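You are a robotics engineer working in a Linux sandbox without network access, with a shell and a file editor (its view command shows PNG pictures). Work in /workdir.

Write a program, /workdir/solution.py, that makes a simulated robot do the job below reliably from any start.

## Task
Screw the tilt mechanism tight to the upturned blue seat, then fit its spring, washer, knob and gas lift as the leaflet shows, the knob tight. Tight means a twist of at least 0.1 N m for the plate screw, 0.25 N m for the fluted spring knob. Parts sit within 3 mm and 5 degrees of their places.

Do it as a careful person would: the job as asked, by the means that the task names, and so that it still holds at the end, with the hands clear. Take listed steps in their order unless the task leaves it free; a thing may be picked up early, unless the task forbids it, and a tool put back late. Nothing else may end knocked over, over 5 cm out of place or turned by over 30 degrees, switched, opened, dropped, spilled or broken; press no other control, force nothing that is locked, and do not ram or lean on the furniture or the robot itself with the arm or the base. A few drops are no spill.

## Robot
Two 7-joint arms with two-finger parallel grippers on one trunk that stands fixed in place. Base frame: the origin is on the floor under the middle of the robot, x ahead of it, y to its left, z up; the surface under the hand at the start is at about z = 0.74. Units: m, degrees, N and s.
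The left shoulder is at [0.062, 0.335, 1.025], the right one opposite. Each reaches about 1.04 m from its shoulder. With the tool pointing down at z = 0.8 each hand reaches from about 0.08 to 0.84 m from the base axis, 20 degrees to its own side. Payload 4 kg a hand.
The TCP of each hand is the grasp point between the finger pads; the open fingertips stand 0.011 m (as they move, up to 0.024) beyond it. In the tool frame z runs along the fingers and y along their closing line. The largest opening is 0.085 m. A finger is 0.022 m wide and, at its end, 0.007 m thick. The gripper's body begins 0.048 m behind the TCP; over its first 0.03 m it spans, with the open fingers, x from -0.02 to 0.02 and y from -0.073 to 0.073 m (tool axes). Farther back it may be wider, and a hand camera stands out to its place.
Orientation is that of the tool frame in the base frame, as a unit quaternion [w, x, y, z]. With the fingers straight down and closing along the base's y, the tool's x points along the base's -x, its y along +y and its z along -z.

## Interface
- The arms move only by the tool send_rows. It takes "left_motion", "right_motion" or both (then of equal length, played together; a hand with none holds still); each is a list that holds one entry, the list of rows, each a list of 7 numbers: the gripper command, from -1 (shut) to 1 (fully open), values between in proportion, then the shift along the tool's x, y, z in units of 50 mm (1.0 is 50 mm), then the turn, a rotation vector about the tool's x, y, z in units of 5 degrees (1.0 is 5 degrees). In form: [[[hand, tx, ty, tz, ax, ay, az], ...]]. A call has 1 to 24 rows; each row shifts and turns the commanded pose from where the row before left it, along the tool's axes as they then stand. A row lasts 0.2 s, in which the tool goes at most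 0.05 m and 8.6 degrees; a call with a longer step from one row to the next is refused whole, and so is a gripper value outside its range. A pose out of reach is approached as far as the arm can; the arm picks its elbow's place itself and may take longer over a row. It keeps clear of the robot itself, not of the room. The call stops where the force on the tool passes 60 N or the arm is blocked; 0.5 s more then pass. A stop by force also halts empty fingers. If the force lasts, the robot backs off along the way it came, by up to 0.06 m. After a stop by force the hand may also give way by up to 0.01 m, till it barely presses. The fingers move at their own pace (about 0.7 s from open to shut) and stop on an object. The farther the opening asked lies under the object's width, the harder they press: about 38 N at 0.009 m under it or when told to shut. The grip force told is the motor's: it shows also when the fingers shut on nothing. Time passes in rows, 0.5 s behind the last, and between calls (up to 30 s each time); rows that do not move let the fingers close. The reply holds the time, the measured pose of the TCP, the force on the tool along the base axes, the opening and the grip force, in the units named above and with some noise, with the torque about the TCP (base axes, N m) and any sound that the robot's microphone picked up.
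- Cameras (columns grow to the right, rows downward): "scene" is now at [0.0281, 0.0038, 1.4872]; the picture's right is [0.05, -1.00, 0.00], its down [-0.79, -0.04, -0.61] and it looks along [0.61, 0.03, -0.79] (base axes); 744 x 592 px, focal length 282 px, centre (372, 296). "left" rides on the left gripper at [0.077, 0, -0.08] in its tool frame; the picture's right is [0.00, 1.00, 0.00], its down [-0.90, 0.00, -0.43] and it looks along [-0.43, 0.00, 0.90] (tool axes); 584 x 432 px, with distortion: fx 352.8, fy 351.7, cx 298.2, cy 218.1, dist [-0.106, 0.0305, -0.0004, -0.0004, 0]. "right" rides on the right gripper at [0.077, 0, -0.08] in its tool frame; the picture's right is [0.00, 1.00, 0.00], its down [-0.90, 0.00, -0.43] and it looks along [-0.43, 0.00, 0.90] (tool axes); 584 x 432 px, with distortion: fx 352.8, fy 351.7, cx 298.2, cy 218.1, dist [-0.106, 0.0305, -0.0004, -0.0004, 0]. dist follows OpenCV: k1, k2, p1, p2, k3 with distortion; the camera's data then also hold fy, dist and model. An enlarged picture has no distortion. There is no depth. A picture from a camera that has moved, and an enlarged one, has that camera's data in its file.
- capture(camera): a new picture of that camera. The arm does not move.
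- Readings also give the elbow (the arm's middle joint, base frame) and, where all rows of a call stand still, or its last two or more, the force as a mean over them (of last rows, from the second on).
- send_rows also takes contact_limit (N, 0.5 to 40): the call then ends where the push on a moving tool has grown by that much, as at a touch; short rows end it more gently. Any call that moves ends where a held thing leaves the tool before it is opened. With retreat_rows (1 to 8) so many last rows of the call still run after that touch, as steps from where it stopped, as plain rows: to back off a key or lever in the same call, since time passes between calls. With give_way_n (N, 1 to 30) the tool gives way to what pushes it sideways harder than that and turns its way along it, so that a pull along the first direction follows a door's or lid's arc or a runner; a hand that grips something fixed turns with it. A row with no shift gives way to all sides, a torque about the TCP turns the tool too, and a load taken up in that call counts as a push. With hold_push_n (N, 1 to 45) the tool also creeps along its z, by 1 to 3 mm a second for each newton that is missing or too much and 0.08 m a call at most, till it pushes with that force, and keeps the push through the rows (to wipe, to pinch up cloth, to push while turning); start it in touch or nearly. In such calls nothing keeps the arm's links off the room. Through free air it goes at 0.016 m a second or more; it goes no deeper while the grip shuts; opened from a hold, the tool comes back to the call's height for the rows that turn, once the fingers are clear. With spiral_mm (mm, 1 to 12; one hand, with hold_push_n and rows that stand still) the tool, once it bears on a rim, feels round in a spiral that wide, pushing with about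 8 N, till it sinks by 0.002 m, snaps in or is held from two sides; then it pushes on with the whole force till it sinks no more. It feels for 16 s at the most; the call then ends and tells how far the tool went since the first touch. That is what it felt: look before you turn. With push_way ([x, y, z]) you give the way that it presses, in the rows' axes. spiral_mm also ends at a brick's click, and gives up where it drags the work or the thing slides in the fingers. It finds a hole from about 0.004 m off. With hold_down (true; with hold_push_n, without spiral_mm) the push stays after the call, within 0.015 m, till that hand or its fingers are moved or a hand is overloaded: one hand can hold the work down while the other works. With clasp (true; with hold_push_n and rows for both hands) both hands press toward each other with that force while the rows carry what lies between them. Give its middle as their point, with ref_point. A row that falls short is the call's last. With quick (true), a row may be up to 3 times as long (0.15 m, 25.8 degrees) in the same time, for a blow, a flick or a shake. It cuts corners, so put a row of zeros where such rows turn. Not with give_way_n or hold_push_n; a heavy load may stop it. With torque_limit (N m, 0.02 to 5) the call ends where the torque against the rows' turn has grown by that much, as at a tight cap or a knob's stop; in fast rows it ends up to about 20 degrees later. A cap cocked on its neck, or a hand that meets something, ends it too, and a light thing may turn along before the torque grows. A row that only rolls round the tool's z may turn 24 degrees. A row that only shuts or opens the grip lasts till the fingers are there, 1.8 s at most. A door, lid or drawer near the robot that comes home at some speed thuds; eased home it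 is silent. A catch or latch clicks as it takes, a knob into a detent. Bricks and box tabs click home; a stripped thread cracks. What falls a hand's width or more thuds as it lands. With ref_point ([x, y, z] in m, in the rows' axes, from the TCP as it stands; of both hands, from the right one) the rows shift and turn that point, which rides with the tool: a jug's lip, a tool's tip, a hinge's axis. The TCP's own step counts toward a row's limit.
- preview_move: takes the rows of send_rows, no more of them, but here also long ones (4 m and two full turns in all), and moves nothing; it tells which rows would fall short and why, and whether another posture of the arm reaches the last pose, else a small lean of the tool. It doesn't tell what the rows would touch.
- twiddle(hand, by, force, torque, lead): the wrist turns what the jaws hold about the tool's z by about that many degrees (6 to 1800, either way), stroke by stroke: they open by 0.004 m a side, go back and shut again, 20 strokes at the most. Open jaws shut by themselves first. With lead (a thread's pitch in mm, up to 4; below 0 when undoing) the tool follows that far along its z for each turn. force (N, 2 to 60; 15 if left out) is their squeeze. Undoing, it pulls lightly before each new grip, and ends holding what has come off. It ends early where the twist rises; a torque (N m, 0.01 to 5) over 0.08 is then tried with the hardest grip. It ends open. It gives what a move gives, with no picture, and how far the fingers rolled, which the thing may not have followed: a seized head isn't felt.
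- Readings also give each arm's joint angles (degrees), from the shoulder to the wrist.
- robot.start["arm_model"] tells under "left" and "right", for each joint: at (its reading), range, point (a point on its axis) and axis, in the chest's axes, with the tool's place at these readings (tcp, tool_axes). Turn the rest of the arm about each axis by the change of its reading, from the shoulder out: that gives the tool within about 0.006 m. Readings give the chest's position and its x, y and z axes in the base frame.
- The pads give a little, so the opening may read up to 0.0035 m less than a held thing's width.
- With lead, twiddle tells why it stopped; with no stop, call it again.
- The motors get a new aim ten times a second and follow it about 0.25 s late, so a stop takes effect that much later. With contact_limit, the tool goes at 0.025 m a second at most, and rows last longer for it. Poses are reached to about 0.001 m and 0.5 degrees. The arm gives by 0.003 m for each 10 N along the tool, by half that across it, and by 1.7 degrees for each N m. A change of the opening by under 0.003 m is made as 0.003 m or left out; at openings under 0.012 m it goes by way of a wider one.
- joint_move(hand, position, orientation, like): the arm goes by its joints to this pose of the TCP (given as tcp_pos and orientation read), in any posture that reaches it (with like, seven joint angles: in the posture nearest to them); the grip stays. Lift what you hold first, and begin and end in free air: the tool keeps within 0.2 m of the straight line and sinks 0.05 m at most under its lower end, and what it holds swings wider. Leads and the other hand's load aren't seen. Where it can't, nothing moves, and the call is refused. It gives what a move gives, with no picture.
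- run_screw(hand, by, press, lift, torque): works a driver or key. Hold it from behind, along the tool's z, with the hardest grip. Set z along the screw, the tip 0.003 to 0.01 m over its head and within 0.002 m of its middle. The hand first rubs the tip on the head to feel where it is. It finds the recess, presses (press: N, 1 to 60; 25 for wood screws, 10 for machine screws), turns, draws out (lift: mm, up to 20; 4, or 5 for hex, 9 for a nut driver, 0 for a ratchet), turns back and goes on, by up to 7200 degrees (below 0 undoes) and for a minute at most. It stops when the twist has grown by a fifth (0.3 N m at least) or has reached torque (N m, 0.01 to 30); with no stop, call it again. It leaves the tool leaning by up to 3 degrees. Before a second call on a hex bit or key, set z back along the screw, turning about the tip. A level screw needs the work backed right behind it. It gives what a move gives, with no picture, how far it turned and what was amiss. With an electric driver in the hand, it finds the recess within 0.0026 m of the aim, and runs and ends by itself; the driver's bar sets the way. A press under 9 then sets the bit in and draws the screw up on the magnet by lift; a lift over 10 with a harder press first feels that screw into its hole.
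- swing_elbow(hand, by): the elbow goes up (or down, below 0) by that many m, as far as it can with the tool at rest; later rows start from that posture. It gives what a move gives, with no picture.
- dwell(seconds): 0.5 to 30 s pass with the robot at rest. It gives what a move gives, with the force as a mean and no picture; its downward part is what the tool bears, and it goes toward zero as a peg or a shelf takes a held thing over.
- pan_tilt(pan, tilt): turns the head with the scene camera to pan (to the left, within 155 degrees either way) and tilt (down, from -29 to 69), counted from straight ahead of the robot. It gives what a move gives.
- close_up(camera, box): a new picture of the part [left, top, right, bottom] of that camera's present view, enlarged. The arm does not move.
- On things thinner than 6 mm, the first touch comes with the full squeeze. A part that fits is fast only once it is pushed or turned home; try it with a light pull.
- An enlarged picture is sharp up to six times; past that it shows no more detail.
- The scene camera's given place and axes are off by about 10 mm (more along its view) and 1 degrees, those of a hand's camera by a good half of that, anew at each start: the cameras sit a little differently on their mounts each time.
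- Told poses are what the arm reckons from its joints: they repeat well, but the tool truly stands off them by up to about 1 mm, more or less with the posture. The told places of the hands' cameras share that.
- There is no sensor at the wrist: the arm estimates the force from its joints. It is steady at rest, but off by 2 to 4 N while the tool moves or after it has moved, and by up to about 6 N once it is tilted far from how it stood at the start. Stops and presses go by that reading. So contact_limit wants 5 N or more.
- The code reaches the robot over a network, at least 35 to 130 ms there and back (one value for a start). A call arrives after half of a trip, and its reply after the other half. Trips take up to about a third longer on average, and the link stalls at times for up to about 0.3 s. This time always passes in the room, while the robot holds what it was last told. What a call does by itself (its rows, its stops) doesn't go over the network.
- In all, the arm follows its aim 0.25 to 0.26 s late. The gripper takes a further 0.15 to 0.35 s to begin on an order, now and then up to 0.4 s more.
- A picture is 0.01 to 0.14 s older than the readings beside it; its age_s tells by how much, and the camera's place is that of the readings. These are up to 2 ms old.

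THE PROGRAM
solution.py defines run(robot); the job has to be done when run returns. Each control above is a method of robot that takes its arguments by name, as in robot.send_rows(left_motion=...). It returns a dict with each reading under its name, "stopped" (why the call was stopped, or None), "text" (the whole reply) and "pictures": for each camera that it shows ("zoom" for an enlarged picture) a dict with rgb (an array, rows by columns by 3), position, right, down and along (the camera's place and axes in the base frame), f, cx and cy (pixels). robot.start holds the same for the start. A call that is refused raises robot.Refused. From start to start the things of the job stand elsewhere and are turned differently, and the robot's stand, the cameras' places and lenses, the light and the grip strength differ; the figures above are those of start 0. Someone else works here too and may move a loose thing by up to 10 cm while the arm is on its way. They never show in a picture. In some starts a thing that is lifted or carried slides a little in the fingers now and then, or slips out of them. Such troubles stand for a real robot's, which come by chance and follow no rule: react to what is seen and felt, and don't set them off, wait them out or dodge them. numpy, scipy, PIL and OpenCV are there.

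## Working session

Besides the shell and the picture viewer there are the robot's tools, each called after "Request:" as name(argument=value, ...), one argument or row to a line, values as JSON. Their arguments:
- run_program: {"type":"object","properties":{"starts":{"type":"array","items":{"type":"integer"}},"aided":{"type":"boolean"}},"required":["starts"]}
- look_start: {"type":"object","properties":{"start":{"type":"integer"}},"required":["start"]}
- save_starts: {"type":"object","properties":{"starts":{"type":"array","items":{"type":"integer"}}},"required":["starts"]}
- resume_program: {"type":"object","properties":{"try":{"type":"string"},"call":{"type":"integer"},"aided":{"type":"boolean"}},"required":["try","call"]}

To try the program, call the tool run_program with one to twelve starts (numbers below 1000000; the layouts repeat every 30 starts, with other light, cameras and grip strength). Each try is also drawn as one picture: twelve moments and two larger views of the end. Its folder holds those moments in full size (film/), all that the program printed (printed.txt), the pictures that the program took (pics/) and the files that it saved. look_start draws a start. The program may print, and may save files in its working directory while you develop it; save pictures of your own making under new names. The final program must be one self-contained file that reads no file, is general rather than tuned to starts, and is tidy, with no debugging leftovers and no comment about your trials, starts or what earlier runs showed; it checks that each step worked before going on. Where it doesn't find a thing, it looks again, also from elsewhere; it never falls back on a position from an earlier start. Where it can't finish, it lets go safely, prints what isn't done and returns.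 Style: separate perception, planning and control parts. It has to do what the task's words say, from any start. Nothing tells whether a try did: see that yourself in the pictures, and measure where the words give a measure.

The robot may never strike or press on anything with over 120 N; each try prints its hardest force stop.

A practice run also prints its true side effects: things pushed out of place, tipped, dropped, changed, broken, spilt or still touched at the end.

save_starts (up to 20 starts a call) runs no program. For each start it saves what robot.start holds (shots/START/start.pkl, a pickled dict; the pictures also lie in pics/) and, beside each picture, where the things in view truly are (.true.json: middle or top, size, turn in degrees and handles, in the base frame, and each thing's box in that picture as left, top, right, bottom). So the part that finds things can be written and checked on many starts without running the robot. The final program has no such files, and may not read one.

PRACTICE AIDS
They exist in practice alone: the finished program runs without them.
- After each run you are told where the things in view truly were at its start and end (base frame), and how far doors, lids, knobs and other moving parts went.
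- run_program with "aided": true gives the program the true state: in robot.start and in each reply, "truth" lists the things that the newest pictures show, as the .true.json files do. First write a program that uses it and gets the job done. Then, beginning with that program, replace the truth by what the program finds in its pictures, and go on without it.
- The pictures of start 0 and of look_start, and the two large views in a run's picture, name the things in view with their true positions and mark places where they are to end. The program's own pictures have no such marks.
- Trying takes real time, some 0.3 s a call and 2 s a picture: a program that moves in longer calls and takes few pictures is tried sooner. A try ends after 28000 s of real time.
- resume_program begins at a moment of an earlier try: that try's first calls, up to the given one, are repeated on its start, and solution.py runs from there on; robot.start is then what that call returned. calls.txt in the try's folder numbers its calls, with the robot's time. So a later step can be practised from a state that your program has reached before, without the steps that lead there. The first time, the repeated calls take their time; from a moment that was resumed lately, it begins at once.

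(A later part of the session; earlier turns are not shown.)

```bash
cd /workdir && cat src/b1_view.py src/b2_calibrate.py
```

```text
# ======================================================================================
# Perception
# ======================================================================================

TONE = np.array([[1 / 3, 1 / 3, 1 / 3], [-1.0, 0.0, 1.0], [-0.5, 1.0, -0.5]], np.float32)


def camera_pose(picture):
    axes = np.column_stack([picture["right"], picture["down"], picture["along"]])
    return Pose(picture["position"], spin(rotvec(axes)))


def sample(image, uv):
    """Bilinear values of an image at pixel places of any shape."""
    flat = np.asarray(uv, np.float32).reshape(-1, 2)
    padded = np.concatenate([flat, np.zeros((-len(flat) % 1024, 2), np.float32)])
    values = cv2.remap(image, padded.reshape(-1, 1024, 2), None, cv2.INTER_LINEAR,
                       borderMode=cv2.BORDER_REPLICATE)
    return values.reshape(len(padded), -1)[:len(flat)].reshape(uv.shape[:-1] + image.shape[2:])


def ramp(values, zero, one):
    return np.clip((values - zero) / (one - zero), 0, 1)


class View:
    """An undistorted picture with the pose of its camera; fingers are masked out of it."""

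    def __init__(self, picture, pose, fingers=()):
        self.rgb = np.asarray(picture["rgb"], np.float32)
        self.pose = pose
        self.f = picture["f"]
        self.centre = np.array([picture["cx"], picture["cy"]]) - 0.5
        self.size = np.array(self.rgb.shape[1::-1])
        self.tone = np.log(self.rgb + 12.0) @ TONE.T
        self._slopes, self._features = {}, {}
        self.free = np.zeros(self.rgb.shape[:2], np.uint8)
        self.free[2:-2, 2:-2] = 1
        for solid in fingers:
            corners = self.project(skin(solid[None], 1.0)).clip(-20000, 20000)
            cv2.fillConvexPoly(self.free, cv2.convexHull(corners.astype(np.int32)), 0)

    @property
    def eye(self):
        return self.pose.p

    def project(self, points):
        local = (np.asarray(points) - self.pose.p) @ self.pose.R
        return self.centre + self.f * local[..., :2] / np.maximum(local[..., 2:], 1e-3)

    def ray(self, uv):
        xy = (np.asarray(uv, float) - self.centre) / self.f
        return unit(np.concatenate([xy, np.ones_like(xy[..., :1])], -1) @ self.pose.R.T)

    def at_height(self, uv, z):
        ray = self.ray(uv)
        return self.eye + ray * (z - self.eye[2]) / ray[..., 2:]

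    def inside(self, uv):
        return sample(self.free, uv) > 0

    def shows(self, points):
        return self.inside(self.project(points))

    def pixels(self, length, point):
        """How many pixels a length spans at the point."""
        return self.f * length / max((np.asarray(point) - self.eye) @ self.pose.axis, 0.02)

    def slopes(self, blur):
        """The change of log colour across a step of that blur: rows, columns, colour by way."""
        blur = max(0.7, round(blur * 2) / 2)
        if blur not in self._slopes:
            soft = cv2.GaussianBlur(self.tone, (0, 0), blur)
            self._slopes[blur] = [cv2.Sobel(soft, cv2.CV_32F, dx, 1 - dx) * (blur * 2.5 / 8)
                                  for dx in (1, 0)]
        return self._slopes[blur]

    def contrast(self, uv, normal, signed, blur):
        """The step in log colour along the normals; signed ones count only dark to light."""
        gx, gy = self.slopes(blur)
        step = sample(gx, uv) * normal[..., :1] + sample(gy, uv) * normal[..., 1:]
        return np.where(signed, np.maximum(step[..., 0], 0), norm(step)) * self.inside(uv)

    def feature(self, name, point):
        """From 0 to 1 for each pixel, how much it looks as the name says."""
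        if name not in self._features:
            self._features[name] = self._busy(point) if name == "busy" else self._colour(name)
        return self._features[name]

    def _colour(self, name):
        light, blue, green = cv2.split(cv2.GaussianBlur(self.tone, (0, 0), 1.0))
        shade = np.percentile(light, 90) - light
        neutral = ramp(np.abs(blue), 0.45, 0.25)
        return {"blue": ramp(blue, 0.45, 0.7), "brown": ramp(blue, -0.3, -0.45),
                "red": ramp(green, -0.2, -0.4), "grey": neutral * ramp(shade, 0.3, 0.6),
                "black": neutral * ramp(shade, 0.7, 1.3),
                "white": 0.5 + 0.5 * np.tanh((blue - shade + 0.2) / 0.4)}[name]

    def _busy(self, point):
        """Fine detail that runs two ways at once, as on bright metal."""
        gx, gy = self.slopes(self.pixels(0.4 * MM, point))
        xx, xy, yy = (cv2.GaussianBlur(product.sum(-1), (0, 0), self.pixels(2.5 * MM, point))
                      for product in (gx * gx, gx * gy, gy * gy))
        lesser = (xx + yy) / 2 - np.hypot((xx - yy) / 2, xy)
        return np.tanh(np.sqrt(np.maximum(lesser, 0)) / 0.12)


# An outline is an array with a row for each sample of a model's edges: its place, the edge's
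# direction, and the way toward the lighter side (zeros where either side may be lighter).

def edges(points, tangents, lighter=(0, 0, 0)):
    return np.hstack(np.broadcast_arrays(points, tangents, np.asarray(lighter, float)))


def line(a, b, count, lighter=(0, 0, 0)):
    a, b = np.array(a, float), np.array(b, float)
    return edges(a + ((np.arange(count) + 0.5) / count)[:, None] * (b - a), unit(b - a), lighter)


def ring(centre, radius, count, outward=0, start=0.0, span=360.0):
    """A circle about the z axis; outward is 1 where it is lighter outside, -1 inside."""
    a = np.radians(start + span * (np.arange(count) + 0.5) / count)
    radial = np.column_stack([np.cos(a), np.sin(a), 0 * a])
    return edges(np.asarray(centre) + radius * radial, np.cross(UP, radial), outward * radial)


def flanks(centre, radius, low, high, eye, count, top_radius=None):
    """The two contour lines of an upright cylinder or cone, as seen from the eye."""
    top_radius = radius if top_radius is None else top_radius
    offset = (eye - centre) * [1, 1, 0]
    at_eye = radius + (top_radius - radius) * (eye[2] - low) / (high - low)
    half = np.degrees(np.arccos(np.clip(at_eye / max(norm(offset), 1e-6), -1, 1)))
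    sides = [heading(bearing(offset) + s * half) for s in (1, -1)]
    return np.vstack([line(level(centre + radius * side, low),
                           level(centre + top_radius * side, high), count) for side in sides])


def solid_edges(solid, eye, spacing):
    """The rims and contour lines of one upright solid, hidden ones included."""
    middle, half, rounding = solid[:3], solid[12:15], solid[15]
    low, high = middle[2] - half[2], middle[2] + half[2]
    signs = np.array([[1, 1, 0], [-1, 1, 0], [-1, -1, 0], [1, -1, 0]])
    corners = middle + signs * (half - rounding)
    parts = [flanks(corner, rounding, low, high, eye, round(2 * half[2] / spacing))
             for corner in np.unique(corners.round(6), axis=0)]
    for z, k in itertools.product((low, high), range(4)):
        a, b = level(corners[k - 1], z), level(corners[k], z)
        out = rounding * heading(90 * k)
        parts.append(ring(b, rounding, round(rounding * np.pi / 2 / spacing), 0, 90 * k, 90))
        if norm(b - a) > spacing / 2:
            parts.append(line(a + out, b + out, round(norm(b - a) / spacing)))
    return np.vstack(parts)


def placed(outline, pose):
    return np.hstack([pose(outline[:, :3]), outline[:, 3:6] @ pose.R.T, outline[:, 6:] @ pose.R.T])


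def trace(view, outline):
    """An outline in the picture: places, normals toward the lighter side, and which are signed."""
    points = outline[..., :3]
    uv = view.project(points)
    tangent = view.project(points + 1e-4 * outline[..., 3:6]) - uv
    normal = tangent[..., ::-1] * [1, -1] / np.maximum(norm(tangent), 1e-9)[..., None]
    side = ((view.project(points + 1e-4 * outline[..., 6:]) - uv) * normal).sum(-1)
    return uv, normal * np.where(side < 0, -1, 1)[..., None], outline[..., 6:].any(-1)


def support(view, outline, blur, full=0.25):
    """From 0 to 1, how well the picture's edges bear out outlines (any leading shape)."""
    return np.tanh(view.contrast(*trace(view, outline), blur) / full).mean(-1)


def nearest_edges(view, outline, reach, full=0.25):
    """For each sample the clearest edge within reach (pixels): place, normal and weight."""
    uv, normal, signed = trace(view, outline)
    steps = np.linspace(-reach, reach, 2 * int(min(max(reach * 1.5, 4), 12)) + 1)
    places = uv[:, None] + steps[:, None] * normal[:, None]
    profile = view.contrast(places, normal[:, None], signed[:, None], reach / 5)
    peaks = (profile[:, 1:-1] >= profile[:, :-2]) & (profile[:, 1:-1] > profile[:, 2:])
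    merit = peaks * np.sqrt(profile[:, 1:-1]) * np.exp(-0.5 * (steps[1:-1] / reach) ** 2)
    best = merit.argmax(1) + 1
    a, b, c = (profile[np.arange(len(uv)), best + k] for k in (-1, 0, 1))
    fine = np.clip(0.5 * (a - c) / np.minimum(a - 2 * b + c, -1e-9), -0.5, 0.5)
    offset = steps[best] + fine * (steps[1] - steps[0])
    weight = np.tanh(b / full) * (merit.max(1) > 0)
    return uv + offset[:, None] * normal, normal, weight


def fit_outline(views, model, x, spread, reaches, full=0.25):
    """Moves the parameters x until model(x, view) lies on the pictures' edges.

    spread is how far each parameter may plausibly be off, reaches the search widths in metres.
    Returns the parameters and the share of the samples in view that ended on an edge.
    """
    guess, x, spread = np.array(x, float), np.array(x, float), np.array(spread, float)
    for reach in reaches:
        found = []
        for view in views:
            outline = model(x, view)
            width = max(view.pixels(reach, outline[:, :3].mean(0)), 2.0)
            found.append((view, width, *nearest_edges(view, outline, width, full)))

        def misses(x):
            return [((view.project(model(x, view)[:, :3]) - uv) * normal).sum(1) / (0.25 * width)
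                    for view, width, uv, normal, _ in found]

        weights = np.concatenate([item[4] for item in found])
        for _ in range(3):
            miss = np.concatenate(misses(x))
            slope = np.column_stack([(np.concatenate(misses(x + 1e-3 * step)) - miss) / 1e-3
                                     for step in np.diag(spread)])
            w = weights / (1 + miss ** 2)
            x = x - spread * np.linalg.solve(slope.T * w @ slope + np.eye(len(x)),
                                             slope.T @ (w * miss) + (x - guess) / spread)
    seen = np.concatenate([view.shows(model(x, view)[:, :3]) for view in views])
    hit = (np.abs(np.concatenate(misses(x))) < 1.5) & (weights > 0.2)
    return x, float((hit & seen).sum() / max(seen.sum(), 0.4 * len(seen)))



# ---- Where a hand's camera sits, from pictures of the finger pads ----

PAD_PICTURES = [(0.085, [64, 240, 236, 380]), (0.085, [358, 240, 530, 380]),
                (0.042, [166, 235, 430, 430]), (0.012, [196, 235, 400, 386])]


def pad_outline(opening):
    rear = pad_rear(opening)
    parts = []
    for side in (1, -1):
        face, inner, outer = (side * (opening / 2 + d) for d in (0.0, 1.54 * MM, 6.58 * MM))
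        trimmed = outer - side * 0.5 * MM
        tip, end = rear + 35.19 * MM, rear + PAD_LENGTH
        parts += [line([0.011, inner, rear + MM], [0.011, inner, rear + 0.031], 12, side * Y),
                  line([0.011, outer, rear + MM], [0.011, outer, rear + 0.022], 10, -side * Y),
                  line([0.011, inner + side * 0.5 * MM, rear], [0.011, trimmed, rear], 8, UP),
                  line([0.0102, inner, tip], [0.0102, trimmed, tip], 8),
                  line([-0.011, face, rear + 0.008], [-0.011, face, rear + 0.030], 8),
                  line([-0.006, face, end], [0.006, face, end], 5)]
    return np.vstack(parts)


def find_mount(pictures, openings):
    """The camera's pose in the tool frame, and how well the pads bear it out."""
    views = [View(picture, MOUNT) for picture in pictures]
    outlines = {view: pad_outline(opening) for view, opening in zip(views, openings)}
    shifts = np.array(list(itertools.product(np.arange(-15, 15.1, 1.5) * MM, repeat=3)))
    merit = 0
    for view in views:
        moved = np.tile(outlines[view][::2], (len(shifts), 1, 1))
        moved[..., :3] -= shifts[:, None]
        merit = merit + support(view, moved, view.pixels(0.6 * MM, np.zeros(3)))
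    x, share = fit_outline(
        views, lambda x, view: placed(outlines[view], MOUNT @ MOUNT.nudged(x).inverse()),
        np.r_[MOUNT.R.T @ shifts[np.argmax(merit)], 0, 0, 0], [0.005] * 3 + [0.01] * 3,
        np.array([2, 1.2, 0.6, 0.4, 0.3]) * MM)
    return MOUNT.nudged(x), share
```

```bash
cd /workdir && cat src/b3_models.py src/b4_find.py
```

```text
# ---- The kinds of things. Each has its frame's origin at its foot and z pointing up. ----

class Kind:
    """What is known of a kind of thing: its shape, its edges and its colours.

    details(eye) gives edges beyond those of the solids, all of which count unless edged says
    which; marks lists (points, feature, weight) for a rough search by colour.
    """

    def __init__(self, name, shape, spacing, marks=(), details=None, edged=None, width=0.0):
        self.name, self.shape, self.spacing, self.width = name, shape, spacing * MM, width * MM
        self.marks = [(np.array(points) * MM, feature, weight) for points, feature, weight in marks]
        self.details, self.edged = details, shape if edged is None else edged
        self.skin = skin(shape, 2 * self.spacing)
        low, high = self.skin.min(0), self.skin.max(0)
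        self.length, self.middle = high[2], level([0, 0], (low[2] + high[2]) / 2)
        self.radius = norm(self.skin - self.middle).max()

    def outline(self, eye):
        """The edges that are seen from an eye placed in the thing's own frame."""
        parts = [solid_edges(solid, eye, self.spacing) for solid in self.edged]
        parts += [self.details(eye)] if self.details else []
        outline = np.vstack(parts)
        return outline[~hidden(self.shape, outline[:, :3], eye)]


def circle(radius, z, count=8):
    return [radius * heading(a) + z * UP for a in np.arange(count) * 360 / count]


def lattice(xs, ys, zs):
    return list(itertools.product(xs, ys, zs))


def face_rings(*rings, count=16):
    """Details that are circles about the axis, given as (radius, height) in mm."""
    return lambda eye: np.vstack([ring(z * MM * UP, radius * MM, count) for radius, z in rings])


PLATE_THICKNESS = 0.003
HOLES = np.array([[50, 87.5, 0], [72, -87.5, 0], [-50, 87.5, 0], [-72, -87.5, 0]]) * MM
PLATE_HALF = np.array([[61.5, 101.7], [63.5, 72.5], [39.5, 42.2], [39.5, -32.5],
                       [84.6, -72.2], [84.6, -101.7]]) * MM
SOCKET_TOP, STUD_TOP = np.array([0, 35, 56]) * MM, np.array([0, -52.5, 98]) * MM


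def hole_edges(eye, centre=np.zeros(3), count=10):
    """What is seen of a hole in the plate: all of its top and the far half of its foot."""
    return np.vstack([ring(centre + PLATE_THICKNESS * UP, 0.004, 2 * count),
                      ring(centre, 0.004, count, 0, bearing(eye - centre) + 100, 160)])


def stud_edges(eye):
    return np.vstack([flanks(STUD_TOP, 0.004, 0.048, STUD_TOP[2] - 0.002, eye, 10),
                      ring(STUD_TOP, 0.003, 8, 0, bearing(eye - STUD_TOP) + 100, 160)])


def mechanism_edges(eye):
    parts = [stud_edges(eye), ring(SOCKET_TOP, 0.0195, 12), ring(SOCKET_TOP, 0.0165, 12)]
    corners = np.vstack([PLATE_HALF, PLATE_HALF[::-1] * [-1, 1]])
    for a, b in zip(corners, np.roll(corners, -1, 0)):
        facing = np.dot([a[1] - b[1], b[0] - a[0]], eye[:2] - a) > 0
        z = 0 if facing else PLATE_THICKNESS
        parts.append(line(level(a, z), level(b, z), int(norm(b - a) / 0.006) + 1))
    return np.vstack(parts + [hole_edges(eye, hole, 4) for hole in HOLES])


def bore_edges(centre=np.zeros(3), count=16):
    return ring(centre - 0.65 * MM * UP, 0.0034, count, 1)


def insert_edges(eye):
    return np.vstack([part for hole in HOLES for part in (ring(hole, 0.0068, 16), bore_edges(hole))])


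def bit_edges(eye):
    return flanks(np.zeros(3), 0.9 * MM, 0.3 * MM, 6.5 * MM, eye, 8, 2.9 * MM)


def rack_edges(eye):
    return np.vstack([ring(np.array([-75, y, 8]) * MM, 2 * MM, 6, 1) for y in (-66, -22, 22, 66)])


NOTHING = joined()

SEAT = Kind(
    "seat", block(-174, 174, -192, 192, -55, -1, 70), 20,
    [(lattice((-120, 0, 120), (-140, -50, 50, 140), [0]), "grey", 1.0),
     (lattice([-172], (-100, -50, 0, 50), [-25]), "blue", 0.3),
     (lattice((-200, 200), (-90, 0, 90), [-30]) + lattice((-90, 0, 90), (-215, 215), [-30]),
      "grey", -0.6)],
    insert_edges, NOTHING)
MECHANISM = Kind(
    "tilt mechanism",
    joined(block(-63, 63, 70, 101.5, 0, 2.7), block(-39, 39, -72, 72, 0, 2.7),
           block(-84, 84, -101.5, -70, 0, 2.7), block(-26, 26, -71, 67, 0, 28, 5),
           drum(19.3, 20, 55.8, 0, 35), drum(11.4, 20, 36, 0, -52.5),
           drum(3.8, 20, 97.8, 0, -52.5), block(26, 125, 32, 42, 10, 34),
           block(118, 166, 21, 53, 18, 38)), 6,
    [(lattice((-50, 0, 50), [88], [3]) + lattice((-70, -30, 30, 70), [-85], [3])
      + lattice((-25, 25), (-40, 0, 40), [15]) + [[142, 37, 32]], "black", 1.0),
     (lattice((-65, 65), (-15, 15), [0]) + lattice((-40, 40), (-113, 113), [0])
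      + [[-100, -85, 0], [100, -85, 0], [-80, 88, 0], [80, 88, 0]], "black", -1.0)],
    mechanism_edges, NOTHING, width=58)
PARTS_BOARD = Kind(
    "parts board",
    joined(block(-100, 100, -100, 100, -9, -0.5), block(-89.5, -60.5, -88, 88, -5, 8.7, 2),
           drum(10.5, -5, 8, -10, 60), drum(9, -5, 9, -10, -60), drum(3, -5, 18, -10, -60)), 10,
    [(lattice((-88, -45, 25, 88), (-88, -30, 30, 88), [0]), "brown", 1.0),
     (lattice((-115, 115), (-60, 0, 60), [-9]) + lattice((-60, 0, 60), (-115, 115), [-9]),
      "brown", -1.0)],
    rack_edges, block(-100, 100, -100, 100, -9, -0.5))
TOOL_BLOCK = Kind("tool block", block(-35, 35, -95, 95, 0, 70), 10)
DRIVER = Kind(
    "electric driver",
    joined(drum(0.5, 0, 8), drum(3, 7, 23), drum(3.2, 22, 95), drum(14, 97, 120),
           block(-21, 21, -21, 21, 113, 220, 4), block(-27, 17, -4, 4, 97, 107)), 5,
    [(lattice((-20, 20), (-12, 12), (130, 165, 205)), "blue", 1.0),
     (lattice([-26], [0], (99, 105)), "red", 0.7), (lattice([0], (-32, 32), (95, 110)), "red", -0.3),
     (lattice([-35], (-40, -10, 20), (15, 50)), "brown", 0.6),
     (lattice([-35], [70], (15, 40)), "brown", -0.3)],
    bit_edges, width=43)
GAS_LIFT = Kind(
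    "gas lift", joined(drum(14, 0, 110), drum(25, 105, 245)), 6,
    [(circle(12, 115, 4) + circle(12, 175, 4) + circle(12, 235, 4), "black", 1.0),
     (circle(55, 130) + circle(55, 210) + circle(20, 290, 4) + circle(20, 45, 4), "black", -1.0)],
    width=50)
SCREW = Kind(
    "screw", joined(drum(2.1, 0, 3), drum(2.85, 1, 21), drum(5.45, 20, 23), drum(4.4, 21, 24)), 1.3,
    [(circle(3, 12, 4), "busy", 1.0), (circle(19, 12), "busy", -0.6)], width=11)
SPRING = Kind(
    "spring", joined(drum(14.6, 0, 42), drum(16.6, 2, 40)), 4,
    [(circle(12, 21), "busy", 0.8), (circle(9, 21), "white", -0.5),
     (circle(36, 21), "busy", -0.8), (circle(36, 21), "white", 0.3)],
    face_rings((12.5, 0), (12.5, 42)), width=35)
WASHER = Kind(
    "washer", drum(20.1, 0, 6.5), 3.5,
    [(circle(13, 6), "white", 1.0), (circle(27, 6), "white", -1.0)],
    face_rings((4.3, 0), (4.3, 6.5), count=12), width=40)
KNOB = Kind(
    "knob", joined(drum(18.5, 0, 20), drum(25.8, 14.5, 44.3)), 4,
    [(circle(14, 28) + [[0, 0, 28]], "black", 1.0), (circle(42, 28), "black", -1.0)],
    face_rings((11.2, 44.4)), width=54)


class Thing:
    """One thing of a kind, where it was last seen."""

    def __init__(self, kind, pose):
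        self.kind, self.pose = kind, pose

    @property
    def shape(self):
        return moved(self.kind.shape, self.pose)

    @property
    def middle(self):
        return self.pose(self.kind.middle)


# ---- Finding things: by colour first, then by their edges ----

def colour_score(views, kind, places, rotation):
    """How well the pictures' colours suit the thing with its origin at each of the places."""
    total = 0
    for points, feature, weight in kind.marks:
        spots = places[..., None, :] + points @ rotation.T
        value = seen = 0
        for view in views:
            uv = view.project(spots)
            inside = view.inside(uv)
            value = value + (sample(view.feature(feature, places.mean((0, 1))), uv) * inside).sum(-1)
            seen = seen + inside.sum(-1)
        total = total + weight * value / np.maximum(seen, 0.7 * len(points) * (weight > 0) + 1e-6)
    return total


def likely_poses(views, kind, places, rotations, count=1, apart=3):
    """The best places of a grid by colour, each with its best rotation and its score."""
    scores = np.array([colour_score(views, kind, places, rotation) for rotation in rotations])
    best = scores.max(0)
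    peaks = np.argwhere(best >= ndimage.maximum_filter(best, 2 * apart + 1))
    chosen = []
    for i, j in sorted(peaks.tolist(), key=lambda cell: -best[tuple(cell)]):
        if len(chosen) < count and all(max(abs(i - a), abs(j - b)) > apart for a, b in chosen):
            chosen.append((i, j))
    return [(Pose(places[i, j], rotations[scores[:, i, j].argmax()]), float(best[i, j]))
            for i, j in chosen]


def try_poses(views, outline, poses, offsets, cell):
    """Each pose at the one of the offsets where its outline meets most edges, best first."""
    totals = np.zeros((len(poses), len(offsets)))
    anchor = poses[0].p
    normals = np.array([heading(22.5 * k)[:2] for k in range(8)])
    for view in views:
        pitch = view.pixels(cell, anchor)
        shifts = np.round((view.project(anchor + offsets) - view.project(anchor)) / pitch).astype(int)
        traces = [trace(view, placed(outline(pose.inverse()(view.eye)), pose)) for pose in poses]
        cells = [np.round(uv / pitch).astype(int) for uv, _, _ in traces]
        low = np.vstack(cells).min(0) + shifts.min(0)
        size = np.vstack(cells).max(0) + shifts.max(0) + 1 - low
        uv = (np.stack(np.indices(size), -1) + low) * pitch
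        steps = [np.tanh(view.contrast(uv, normal, False, 0.45 * pitch) / 0.15) for normal in normals]
        merit = np.array([steps[k] - 0.5 * steps[k - 4] for k in range(8)])
        windows = np.lib.stride_tricks.sliding_window_view(merit, np.ptp(shifts, axis=0) + 1, (1, 2))
        for total, at, (_, normal, _) in zip(totals, cells, traces):
            ways = np.round(np.degrees(np.arctan2(normal[:, 1], normal[:, 0])) / 22.5).astype(int)
            scores = windows[(ways % 8, *(at + shifts.min(0) - low).T)].sum(0)
            total += scores[tuple((shifts - shifts.min(0)).T)] / np.sqrt(len(at))
    order = np.argsort(-totals.max(1))
    return [poses[k].shifted(offsets[totals[k].argmax()]) for k in order]


def box_offsets(half, pitch):
    ticks = [np.arange(-round(h / pitch), round(h / pitch) + 1) * pitch for h in half]
    return np.array(list(itertools.product(*ticks)))


def fit_pose(views, outline, pose, spread, reaches, about=np.zeros(3), full=0.15):
    """Refines a pose. The spread is in mm and degrees, in its own axes about a point of its own.

    The reaches are in mm. Also returns the share of the outline that ended on edges.
    """
    local = {view: placed(outline(pose.inverse()(view.eye)), Pose(-about)) for view in views}
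    pivot = pose @ Pose(about)
    spread = np.maximum(spread, 1e-3) * np.repeat([MM, np.radians(1)], 3)
    x, share = fit_outline(views, lambda x, view: placed(local[view], pivot.nudged(x)),
                           np.zeros(6), spread, np.array(reaches) * MM, full)
    return pivot.nudged(x) @ Pose(-about), share


def evidence(views, outline, pose, blur):
    """How much better the edges run along the outline than across it: mean and weighted sum."""
    merits = []
    for view in views:
        uv, normal, _ = trace(view, placed(outline(pose.inverse()(view.eye)), pose))
        along, square = (np.tanh(view.contrast(uv, way, False, view.pixels(blur, pose.p)) / 0.12)
                         for way in (normal, normal[:, ::-1] * [1, -1]))
        merits.append((along - 0.5 * square)[view.inside(uv)])
    merits = np.concatenate(merits)
    return merits.sum() / max(len(merits), 20), merits.sum() / np.sqrt(max(len(merits), 20))


def leaning(kind, middle, axis):
    """The pose of a round thing from its middle and its axis."""
    rotation = swing(UP, axis)
    return Pose(middle - rotation @ kind.middle, rotation)


def axes_at(tilts, step):
    """Directions at the given tilts from upright, about step degrees apart."""
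    counts = [max(round(360 * np.sin(np.radians(tilt)) / step), 1) for tilt in tilts]
    return [turn(UP, 360 * k / count) @ turn(Y, tilt) @ UP
            for tilt, count in zip(tilts, counts) for k in range(count)]


def fit_round(views, kind, pose, slack=1.0):
    """Refines the pose of a round thing."""
    step = kind.spacing / MM
    for reaches in ([1.2 * step, 0.7 * step], [0.45 * step, 0.3 * step]):
        spread = [2 * step * slack] * 3 + [8 * slack, 8 * slack, 0]
        pose, _ = fit_pose(views, kind.outline, pose, spread, reaches, kind.middle)
    return pose


def find_round(views, kind, middle, half, axes):
    """The best pose of a round thing with its middle near a point, and its mean evidence."""
    views = [view for view in views if view.shows(middle)]
    if len(views) < 2:
        return leaning(kind, middle, UP), 0.0
    poses = try_poses(views, kind.outline, [leaning(kind, middle, axis) for axis in axes],
                      box_offsets(half, 0.8 * kind.spacing), 0.8 * kind.spacing)
    distinct = []
    for pose in poses:
        if len(distinct) < 4 and all(angle(pose.axis, other.axis) > 20 for other in distinct):
            distinct.append(pose)
    fitted = [fit_round(views, kind, pose) for pose in distinct]
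    merits = [evidence(views, kind.outline, pose, 0.15 * kind.spacing) for pose in fitted]
    best = int(np.argmax([total for _, total in merits]))
    return fitted[best], float(merits[best][0])
```

```bash
cd /workdir && cat src/c_kin.py src/d_control.py dev/hook.py dev/env.py dev/e9.py dev/p1.py
```

```text
# ======================================================================================
# Planning
# ======================================================================================

class Kinematics:
    """The joint model of one arm; every method works on a batch of postures (radians)."""

    def __init__(self, model, chest):
        self.points = chest(model["point"])
        self.axes = unit(np.array(model["axis"]) @ chest.R.T)
        self.home = np.radians(model["at"])
        self.low, self.high = np.radians(model["range"]).T
        self.tool = chest @ Pose(model["tcp"], spin(rotvec(np.array(model["tool_axes"]).T)))
        self.shoulder = self.points[1]
        self.skew = np.cross(np.eye(3)[None], self.axes[:, None])

    def forward(self, q):
        """Tool positions, tool axes, Jacobians and joint positions."""
        R = np.tile(np.eye(3), (len(q), 1, 1))
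        t = np.zeros((len(q), 3))
        joints, axes = [], []
        for point, axis, K, a in zip(self.points, self.axes, self.skew, (q - self.home).T):
            joints.append(R @ point + t)
            axes.append(R @ axis)
            a = a[:, None, None]
            R = R @ (np.eye(3) + np.sin(a) * K + (1 - np.cos(a)) * (K @ K))
            t = joints[-1] - R @ point
        p = R @ self.tool.p + t
        joints, axes = np.stack(joints, 1), np.stack(axes, 1)
        jacobian = np.concatenate([np.cross(axes, p[:, None] - joints), axes], 2)
        return p, R @ self.tool.R, jacobian.transpose(0, 2, 1), joints

    def step(self, q, p, R, damping=1e-4):
        """One least-motion step toward the poses; also the error that stood before it."""
        now_p, now_R, J, _ = self.forward(q)
        error = np.concatenate([p - now_p, rotvec(R @ now_R.transpose(0, 2, 1))], 1)
        Jt = J.transpose(0, 2, 1)
        dq = (Jt @ np.linalg.solve(J @ Jt + damping * np.eye(6), error[..., None]))[..., 0]
        dq /= np.maximum(1.0, np.abs(dq).max(1) / 0.5)[:, None]
        return q + dq, norm(error)

    def postures(self, pose, count=48):
        """Postures within the joints' ranges that put the tool at the pose."""
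        rng = np.random.default_rng(0)
        q = rng.uniform(self.low, self.high, (count, 7))
        q[:, 0] *= 0.5
        q[:, 1] = rng.uniform(0.0, 1.1, count)
        q[:, 2] *= 0.45
        for _ in range(30):
            q, error = self.step(q, pose.p, pose.R[None], 1e-3)
            q = wrap(q, 2 * np.pi)
            q[:, 3] = np.clip(q[:, 3], self.low[3], self.high[3] + 0.1)
        return q[(error < 2e-3) & (self.margin(q) > 0)]

    def margin(self, q):
        """Degrees left to the nearest end of a joint's range, a straight elbow being one."""
        room = np.degrees(np.minimum(q - self.low, self.high - q))
        room[:, 3] = np.minimum(room[:, 3], (np.degrees(q[:, 3]) - 6) / 1.5)
        return room.min(1)

    def comfort(self, q):
        """The margin, lessened where the elbow hangs low or swings in toward the trunk."""
        elbow = self.forward(q)[3][:, 3] - self.shoulder
        inward = -elbow[:, 1] * np.sign(self.shoulder[1])
        trunk = np.hypot(np.maximum(0.335 - inward, 0), np.maximum(elbow[:, 0], 0))
        return np.minimum.reduce([self.margin(q), (elbow[:, 2] - 0.08) * 150,
                                  (trunk - 0.17) * 200, (elbow[:, 0] + 0.2) * 150])

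    def follow(self, q, poses):
        """Postures after straight moves through the poses, and the least comfort on the way."""
        least = self.comfort(q)
        for a, b in zip(poses, poses[1:]):
            distance, degrees = a.gap(b)
            count = int(max(distance / 0.03, degrees / 6)) + 1
            for share in np.arange(1, count + 1) / count:
                pose = a.toward(b, share)
                before = q
                for _ in range(3):
                    q, error = self.step(q, pose.p, pose.R[None])
                whirl = np.degrees(np.abs(q - before).max(1))
                least = np.minimum.reduce([least, self.comfort(q), 50 - whirl,
                                           np.where(error < 2e-3, 90, -90)])
        return q, least



# ======================================================================================
# Control
# ======================================================================================

ROW_SHIFT, ROW_TURN, MOST_ROWS = 0.05, 5.0, 24
HAND_PICTURE = dict(f=352.0, centre=np.array([298.0, 218.0]), size=np.array([584, 432]))


class Link:
    """The robot together with its newest readings."""

    def __init__(self, robot):
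        self.robot = robot
        self.readings = robot.start

    def call(self, control, **arguments):
        try:
            reply = getattr(self.robot, control)(**arguments)
        except self.robot.Refused as refusal:
            raise Failure(f"{control} was refused: {refusal}") from refusal
        if "left_tcp_pos" in reply:
            self.readings = reply
        return reply

    def close_up(self, camera, box):
        return self.call("close_up", camera=camera, box=[int(v) for v in box])["pictures"]["zoom"]


class Arm:
    """One arm with its jaws and its camera."""

    def __init__(self, link, side, model):
        self.link, self.side = link, side
        chest = Pose(link.readings["chest position"], np.array(link.readings["chest axes"]).T)
        self.kinematics = Kinematics(model, chest)
        self.asked = self.opening
        self.mount = MOUNT

    def read(self, name):
        return np.array(self.link.readings[f"{self.side}_{name}"], float)

    @property
    def pose(self):
        axes = Rotation.from_quat(np.roll(self.read("orientation"), -1)).as_matrix()
        return Pose(self.read("tcp_pos"), axes)

    @property
    def posture(self):
        return np.radians(self.read("joint angles"))[None]

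    @property
    def opening(self):
        return float(self.read("opening"))

    @property
    def force(self):
        return self.read("contact_force")

    # ---- Moving ----

    def row(self, step=Pose()):
        jaws = float(np.clip(2 * self.asked / WIDEST - 1, -1, 1))
        return [jaws, *(step.p / ROW_SHIFT).tolist(),
                *(np.degrees(rotvec(step.R)) / ROW_TURN).tolist()]

    def rows(self, poses, pace):
        """Rows along straight lines through the poses, at a share of the top speed."""
        rows, start = [], self.pose
        for goal in poses:
            distance, degrees = start.gap(goal)
            count = int(max(distance / 0.048, degrees / 8.2) / pace) + 1
            marks = [start.toward(goal, k / count) for k in range(count + 1)]
            rows += [self.row(a.inverse() @ b) for a, b in zip(marks, marks[1:])]
            start = goal
        return rows

    def send(self, rows, **options):
        for first in range(0, len(rows), MOST_ROWS):
            motion = {f"{self.side}_motion": [rows[first:first + MOST_ROWS]]}
            reply = self.link.call("send_rows", **motion, **options)
            if reply["stopped"]:
                break
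        return reply

    def move(self, *poses, pace=0.8, within=2 * MM, **options):
        """Goes through the poses and ends at rest on the last."""
        for _ in range(3):
            stop = self.send(self.rows(poses, pace) + [self.row()], **options)["stopped"]
            if stop:
                raise Failure(f"the {self.side} arm was stopped: {stop}")
            poses = poses[-1:]
            distance, degrees = self.pose.gap(poses[0])
            if distance < within and degrees < max(0.5, within / MM):
                return
            if distance > 0.03 or degrees > 10:
                break
        if distance > max(within, 2 * MM) or degrees > 2:
            raise Failure(f"the {self.side} arm fell short by {distance / MM:.0f} mm")

    def shift(self, offset, **options):
        self.move(self.pose.shifted(offset), **options)

    def feel(self, offset, limit=6.0, speed=0.01):
        """Creeps by the offset; tells whether a touch ended it."""
        rows = self.rows([self.pose.shifted(offset)], speed * 0.2 / 0.048)
        return bool(self.send(rows, contact_limit=limit)["stopped"])

    def press(self, force, seconds, way=-UP, **options):
        """Pushes with that force along a way given in base axes."""
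        return self.send([self.row()] * max(1, round(seconds / 0.2)), hold_push_n=force,
                         push_way=(self.pose.R.T @ way).tolist(), **options)

    def jaws(self, opening):
        self.asked = float(np.clip(opening, 0.0, WIDEST))
        self.send([self.row()])
        return self.opening

    def swing_to(self, pose, posture):
        quaternion = np.roll(Rotation.from_matrix(pose.R).as_quat(), 1)
        reply = self.link.call("joint_move", hand=self.side, position=pose.p.tolist(),
                               orientation=quaternion.tolist(), like=np.degrees(posture).tolist())
        if reply["stopped"]:
            raise Failure(f"the {self.side} arm was stopped: {reply['stopped']}")

    # ---- Looking ----

    def calibrate(self):
        """Finds where the camera sits from pictures of the pads at known openings."""
        pictures, openings = [], []
        for opening, box in PAD_PICTURES:
            if abs(opening - self.opening) > 2 * MM:
                self.jaws(opening)
            pictures.append(self.link.close_up(self.side, box))
            openings.append(self.opening)
        mount, share = find_mount(pictures, openings)
        if share > 0.7:
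            self.mount = mount
        return share > 0.7

    def look(self, point=None, half=0.05):
        """A view of the surroundings of the point, or all that the camera sees."""
        size = HAND_PICTURE["size"]
        middle, reach = size / 2, size / 2
        if point is not None:
            local = (self.pose @ self.mount).inverse()(point)
            scale = HAND_PICTURE["f"] / max(local[2], 0.03)
            reach = size / 2 * np.clip(2 * scale * half / size[1], 1 / 6, 1)
            middle = np.clip(HAND_PICTURE["centre"] + scale * local[:2], reach, size - reach)
        picture = self.link.close_up(self.side, np.r_[middle - reach, middle + reach].round())
        tool = Pose(self.pose.p, camera_pose(picture).R @ MOUNT.R.T)
        return View(picture, tool @ self.mount)

    def facing(self, point, distance, yaw, pitch=0.0):
        """The tool pose from which the camera has the point in the middle of its picture."""
        axes = tool_axes(yaw, pitch)
        return Pose(point - axes @ self.mount(UP * distance), axes)

# ---------------- dev hook ----------------
import pickle,time,traceback
np.set_printoptions(precision=4,suppress=True,linewidth=200)
OUT=open('out.txt','w');NV=[0];LINK=[None]
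def P(*a): print(*a,file=OUT,flush=True)
def extra(o):
    return [l[:200] for l in o['text'].split('\n') if l.strip() and not l.startswith(('time_s','left_','right_','chest','head pan','left joints','right joints'))]
_call=Link.call
def call(s,control,**k):
    LINK[0]=s;o=_call(s,control,**k);s.n=getattr(s,'n',0)+1
    if o.get('truth'): s.truth=o['truth']
    if control not in('close_up','capture'):
        e=extra(o)
        if e or o['stopped']: P('   call',s.n,control,{a:b for a,b in k.items() if 'motion' not in a and a not in('push_way','like','orientation')},o['stopped'],e)
    return o
Link.call=call
def true(name):
    s=LINK[0];T=getattr(s,'truth',None) or s.robot.start.get('truth') or []
    return [t for t in T if t['name']==name]
def show(s,tag=''):
    P(tag,s.side,'n',s.link.n,'t',s.link.readings['time_s'],s.pose.p,'F',s.force,'T',s.read('wrist_torque'),'op',s.opening,s.read('gripper_force'),'J',s.read('joint angles').round().astype(int))
Arm.show=show
def keep(view,tag,**k):
    NV[0]+=1;s=LINK[0]
    pickle.dump(dict(png=cv2.imencode('.png',view.rgb.astype(np.uint8))[1],f=view.f,cx=view.centre[0]+.5,cy=view.centre[1]+.5,p=view.pose.p,R=view.pose.R,tag=tag,n=s.n,truth=getattr(s,'truth',None),
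      readings={a:b for a,b in s.readings.items() if a not in('pictures','truth','text','arm_model')},**k),open(f'v{NV[0]:03d}.pkl','wb'))
    return view
_look=Arm.look
def look(s,point=None,half=0.05,**k):
    import sys
    return keep(_look(s,point,half,**k),s.side+' '+sys._getframe(1).f_code.co_name,mount=(s.mount.p,s.mount.R),point=point)
Arm.look=look
MODEL=pickle.load(open('/workdir/shots/0/start.pkl','rb'))['arm_model'] if False else None
def begin(s,poses,safe=1.08):
    """exp helper: get to poses[0] over the top, in a posture that can follow all"""
    up=lambda p:Pose(level(p.p,max(p.p[2],safe)),p.R)
    path=[up(s.pose),up(poses[0])]+list(poses)
    q,least=s.kinematics.follow(s.posture,[s.pose]+path)
    if least[0]>8: s.move(path[0]);s.move(path[1]);return s.move(poses[0])
    Q=s.kinematics.postures(path[1]);_,l=s.kinematics.follow(Q,path[1:])
    sc=np.minimum(l,25)-np.degrees(np.abs(Q-s.posture).max(1))/40;i=np.argmax(sc);P('jm',least,l[i],np.degrees(Q[i]).round())
    s.move(path[0]);s.swing_to(path[1],Q[i]);s.move(poses[0])
Arm.begin=begin
import pickle,sys,glob,json,os,time
for _f in sorted(glob.glob('/workdir/src/[a-c]*.py')): exec(compile(open(_f).read(),_f,'exec'))
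np.set_printoptions(precision=4,suppress=True,linewidth=170)
def toolpose(o,h,z=None):
    w,x,y,zz=o[h+'_orientation']; T=Pose(o[h+'_tcp_pos'],Rotation.from_quat([x,y,zz,w]).as_matrix())
    if z is not None: T=Pose(T.p,camera_pose(z).R@MOUNT.R.T)
    return T
def draw(view,outline=None,col=(255,0,0),im=None,gamma=0.6,r=1):
    if im is None: im=np.ascontiguousarray((255*(view.rgb/255.)**gamma).astype(np.uint8))
    if outline is not None:
        for u,v in view.project(np.atleast_2d(outline)[:,:3]):
            if abs(u)<5000 and abs(v)<5000: cv2.circle(im,(int(round(u*8)),int(round(v*8))),8*r,col,-1,cv2.LINE_AA,3)
    return im
def show(ims,cols=3,w=584,name='s'):
    ims=[cv2.resize(i,(w,int(i.shape[0]*w/i.shape[1])),interpolation=cv2.INTER_AREA) for i in ims];h=max(i.shape[0] for i in ims)
    W=np.zeros((h*((len(ims)+cols-1)//cols),w*cols,3),np.uint8)
    for k,i in enumerate(ims): W[k//cols*h:k//cols*h+i.shape[0],k%cols*w:k%cols*w+w]=i if i.ndim==3 else i[...,None]
    cv2.imwrite(f'/workdir/pics/{name}.png',W[...,::-1])
def label(im,t): cv2.putText(im,str(t),(4,16),0,0.55,(255,255,0),2); return im
def load(run,pat='v*.pkl'):
    out=[]
    for f in sorted(glob.glob((glob.glob(f'/workdir/runs/{run}')+glob.glob(f'/workdir/runs/{run}*'))[0]+'/'+pat)):
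        d=pickle.load(open(f,'rb'))
        if 'png' in d: d['rgb']=cv2.imdecode(d['png'],1)
        v=View(d,Pose(d['p'],d['R']),fingers_of(d));v.d=d;v.name=os.path.basename(f)[1:4];out.append(v)
    return out
def sheet(V,cols=4,w=480,gamma=0.7): show([label(draw(v,gamma=gamma),v.name+' '+v.d['tag']) for v in V],cols,w)

def fingers_of(d):
    if d.get('mount') is None: return ()
    T=Pose(d['p'],d['R'])@Pose(*d['mount']).inverse();r=d['readings']
    side=min(('left','right'),key=lambda h:norm(T.p-r[h+'_tcp_pos']))
    d['tool']=T;d['side']=side;d['opening']=r[side+'_opening']
    return moved(joined(*finger_shapes(r[side+'_opening'])),T)
def truth_of(run): return pickle.load(open(f'/workdir/runs/{run}/truth.pkl','rb'))
def run(robot):
    link=Link(robot);LINK[0]=link;link.n=0
    L,R=[Arm(link,s,robot.start['arm_model'][s]) for s in('left','right')]
    for A,s in((L,1),(R,-1)):
        P(A.calibrate());A.jaws(0.085)
    for A,s in sorted(((L,1),(R,-1)),key=lambda a:-a[1]*a[0].pose.p[1]):
        A.begin([Pose([0.40,0.47*s,1.14],tool_axes(180,-10))]);A.show('park')
    for box in([0,0,744,592],[186,120,558,416],[200,170,386,318+40],[300,190,470,340],[400,170,586,318+40]):
        z=link.close_up('scene',box);keep(View(z,camera_pose(z)),'scene')
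    T={}
    def note():
        for t in link.truth:
            if not any(norm(np.array(t['centre'])-u['centre'])<0.005 for u in T.setdefault(t['name'],[])): T[t['name']].append(t)
    link.call('capture',camera='scene');note()
    seat=level(T['blue task seat'][0]['centre'],0.795);kb=level(seat+[-0.07,-0.325,0],0.75)
    def see(A,tag,pose,point=None,half=0.05):
        try: A.move(pose)
        except Failure as e: P('fail',tag,e,pose.p);A.show()
        v=keep(_look(A,point,half),tag,point=point,mount=(A.mount.p,A.mount.R));note();A.show(tag)
    for o in([-0.07,0.07,0],[-0.07,-0.09,0],[0.03,-0.02,0]):
        see(R,'survey',R.facing(kb+o,0.33,180,-25))
    link.call('capture',camera='right');note()
    for name,d,half in(('plate screw',0.17,0.03),('tilt spring',0.2,0.05),('spring washer',0.18,0.04),('fluted spring knob',0.2,0.055)):
        for t in list(T.get(name,[])):
            c=np.array(t['centre']);a=R.facing(c,d,180,-30)
            R.move(Pose(level(R.pose.p,0.89),a.R),Pose(level(a.p,0.89),a.R))
            for s in(1,-1): see(R,name,a.shifted(0.025*s*Y),c,half)
    c=level(T['electric cross screwdriver'][0]['centre'],0.87)
    R.move(Pose(level(kb,0.95),R.pose.R));a=Pose(c+[-0.13,0,0.05],tool_axes(0,45))
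    R.begin([a],1.02)
    for s in(1,-1): see(R,'driver',a.shifted(0.04*s*Y),c,0.12)
    R.move(Pose([0.40,-0.47,1.1],R.pose.R))
    mech=level(np.array(T['small tilt mechanism'][0]['centre'])-[0.04,0,0],0.749)
    for c,tag in((mech,'mech'),(seat,'seat')):
        for o in([-0.05,0.05,0],[-0.05,-0.05,0]): see(L,tag,L.facing(c+o,0.36 if tag=='mech' else 0.33,180,-25))
    c=level(T['short gas lift'][0]['centre'],0.87);a=Pose(c+[-0.13,0,0.08],tool_axes(-10,45))
    L.begin([a],1.08)
    for s in(1,-1): see(L,'lift',a.shifted(0.03*s*Y),c,0.13)
    link.call('capture',camera='left');note()
    pickle.dump(T,open('truth.pkl','wb'));P([t['now'] for k in T if 'way' in k for t in T[k]])
exec(open('/workdir/dev/env.py').read())
ims=[]
starts=[int(a) for a in sys.argv[1:]] or (0,3,7,9,13,19,20,23,25,28)
AX=axes_at([0,17,35,52,67,82,97,112,180],15)
for s in starts:
    V=load(f'022_start{s}');T=truth_of(f'022_start{s}');S=[v for v in V if v.d['tag']=='plate screw']
    for k,t in enumerate(T['plate screw']):
        W=S[2*k:2*k+2];c=np.array(t['centre']);t0=time.time()
        p,q=find_round(W,SCREW,c+[.002,-.002,.001],[.005,.005,.005],AX)
        print(s,k,'err',((p(SCREW.middle)-c)*1000).round(1),'tilt',round(p.tilt,1),t['tilt'],'yaw',round(bearing(p.axis),1),t['yaw'],'q',round(q,2),'%.1fs'%(time.time()-t0))
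        v=W[0];ims.append(label(draw(v,placed(SCREW.outline(p.inverse()(v.eye)),p),gamma=0.8)[60:370,130:450].copy(),f'{s} {k}'))
show(ims,8,240)
```

View /workdir/pics/s.png

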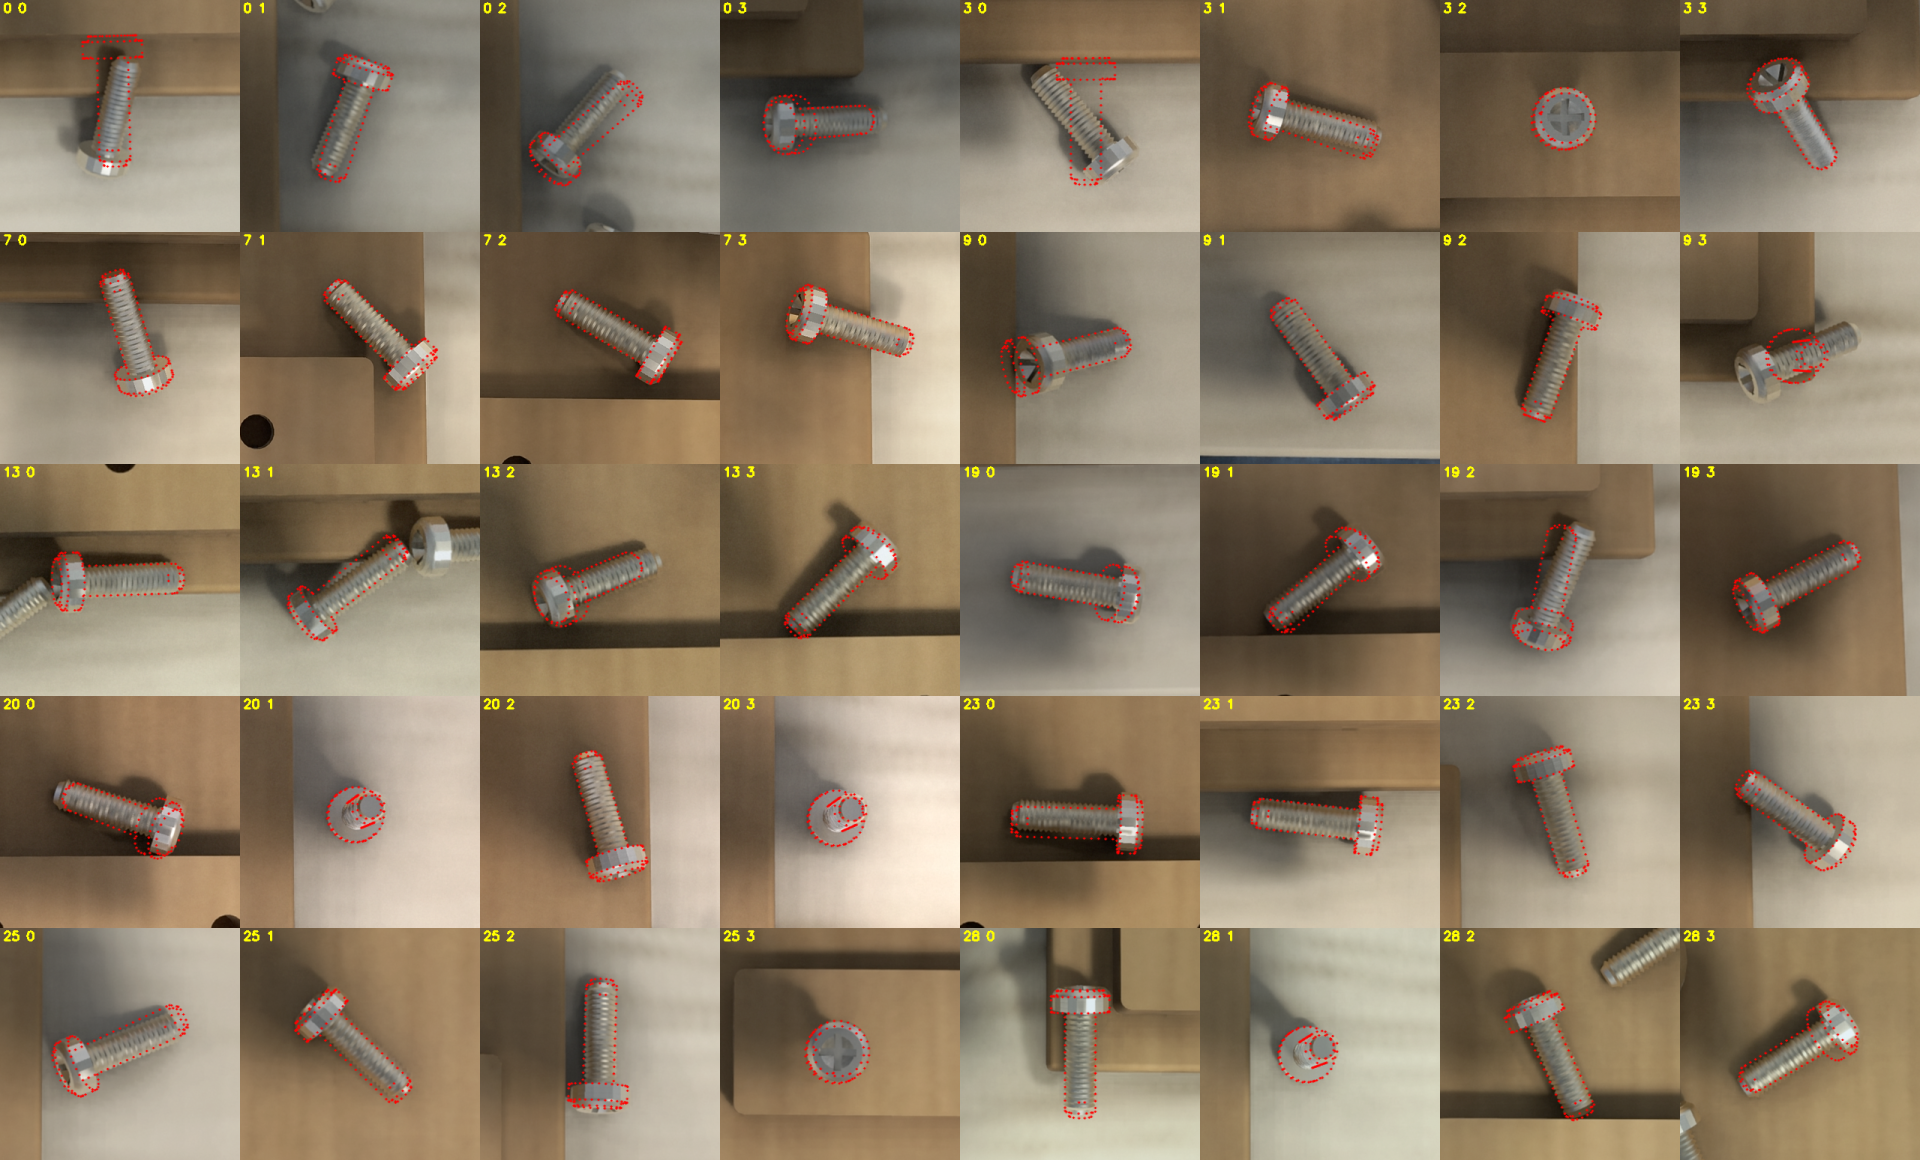

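```bash
cd /workdir && for s in 0 3 7 9 13 19 20 23 25 28; do echo -n "$s: "; grep -E '^(True|False)' runs/022_start$s/out.txt | tr '\n' ' '; echo; done; ls runs/022_start7 runs/022_start7/pics | head -80; which gcc g++ cc; python3 -c "import numba" ; python3 --version
```

```text
0: False False 
3: True True 
7: True False 
9: False True 
13: True True 
19: True True 
20: True True 
23: False True 
25: True True 
28: True True 
runs/022_start7:
calls.txt
film
film.png
out.txt
pics
printed.txt
solution.py
truth.pkl
v001.pkl
v002.pkl
v003.pkl
v004.pkl
v005.pkl
v006.pkl
v007.pkl
v008.pkl
v009.pkl
v010.pkl
v011.pkl
v012.pkl
v013.pkl
v014.pkl
v015.pkl
v016.pkl
v017.pkl
v018.pkl
v019.pkl
v020.pkl
v021.pkl
v022.pkl
v023.pkl
v024.pkl
v025.pkl
v026.pkl
v027.pkl
v028.pkl
v029.pkl
v030.pkl

runs/022_start7/pics:
000_left.json
000_left.png
000_right.json
000_right.png
000_scene.json
000_scene.png
001_zoom.json
001_zoom.png
002_zoom.json
002_zoom.png
004_zoom.json
004_zoom.png
006_zoom.json
006_zoom.png
009_zoom.json
009_zoom.png
010_zoom.json
010_zoom.png
012_zoom.json
012_zoom.png
014_zoom.json
014_zoom.png
026_zoom.json
026_zoom.png
027_zoom.json
027_zoom.png
028_zoom.json
028_zoom.png
029_zoom.json
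029_zoom.png
030_zoom.json
030_zoom.png
031_scene.json
031_scene.png
033_zoom.json
033_zoom.png
035_zoom.json
035_zoom.png
038_zoom.json
Python 3.13.15which: no gcc in (/usr/local/sbin:/usr/local/bin:/usr/sbin:/usr/bin:/sbin:/bin)
which: no g++ in (/usr/local/sbin:/usr/local/bin:/usr/sbin:/usr/bin:/sbin:/bin)
which: no cc in (/usr/local/sbin:/usr/local/bin:/usr/sbin:/usr/bin:/sbin:/bin)
Traceback (most recent call last):
  File "<string>", line 1, in <module>
    import numba
ModuleNotFoundError: No module named 'numba'
```

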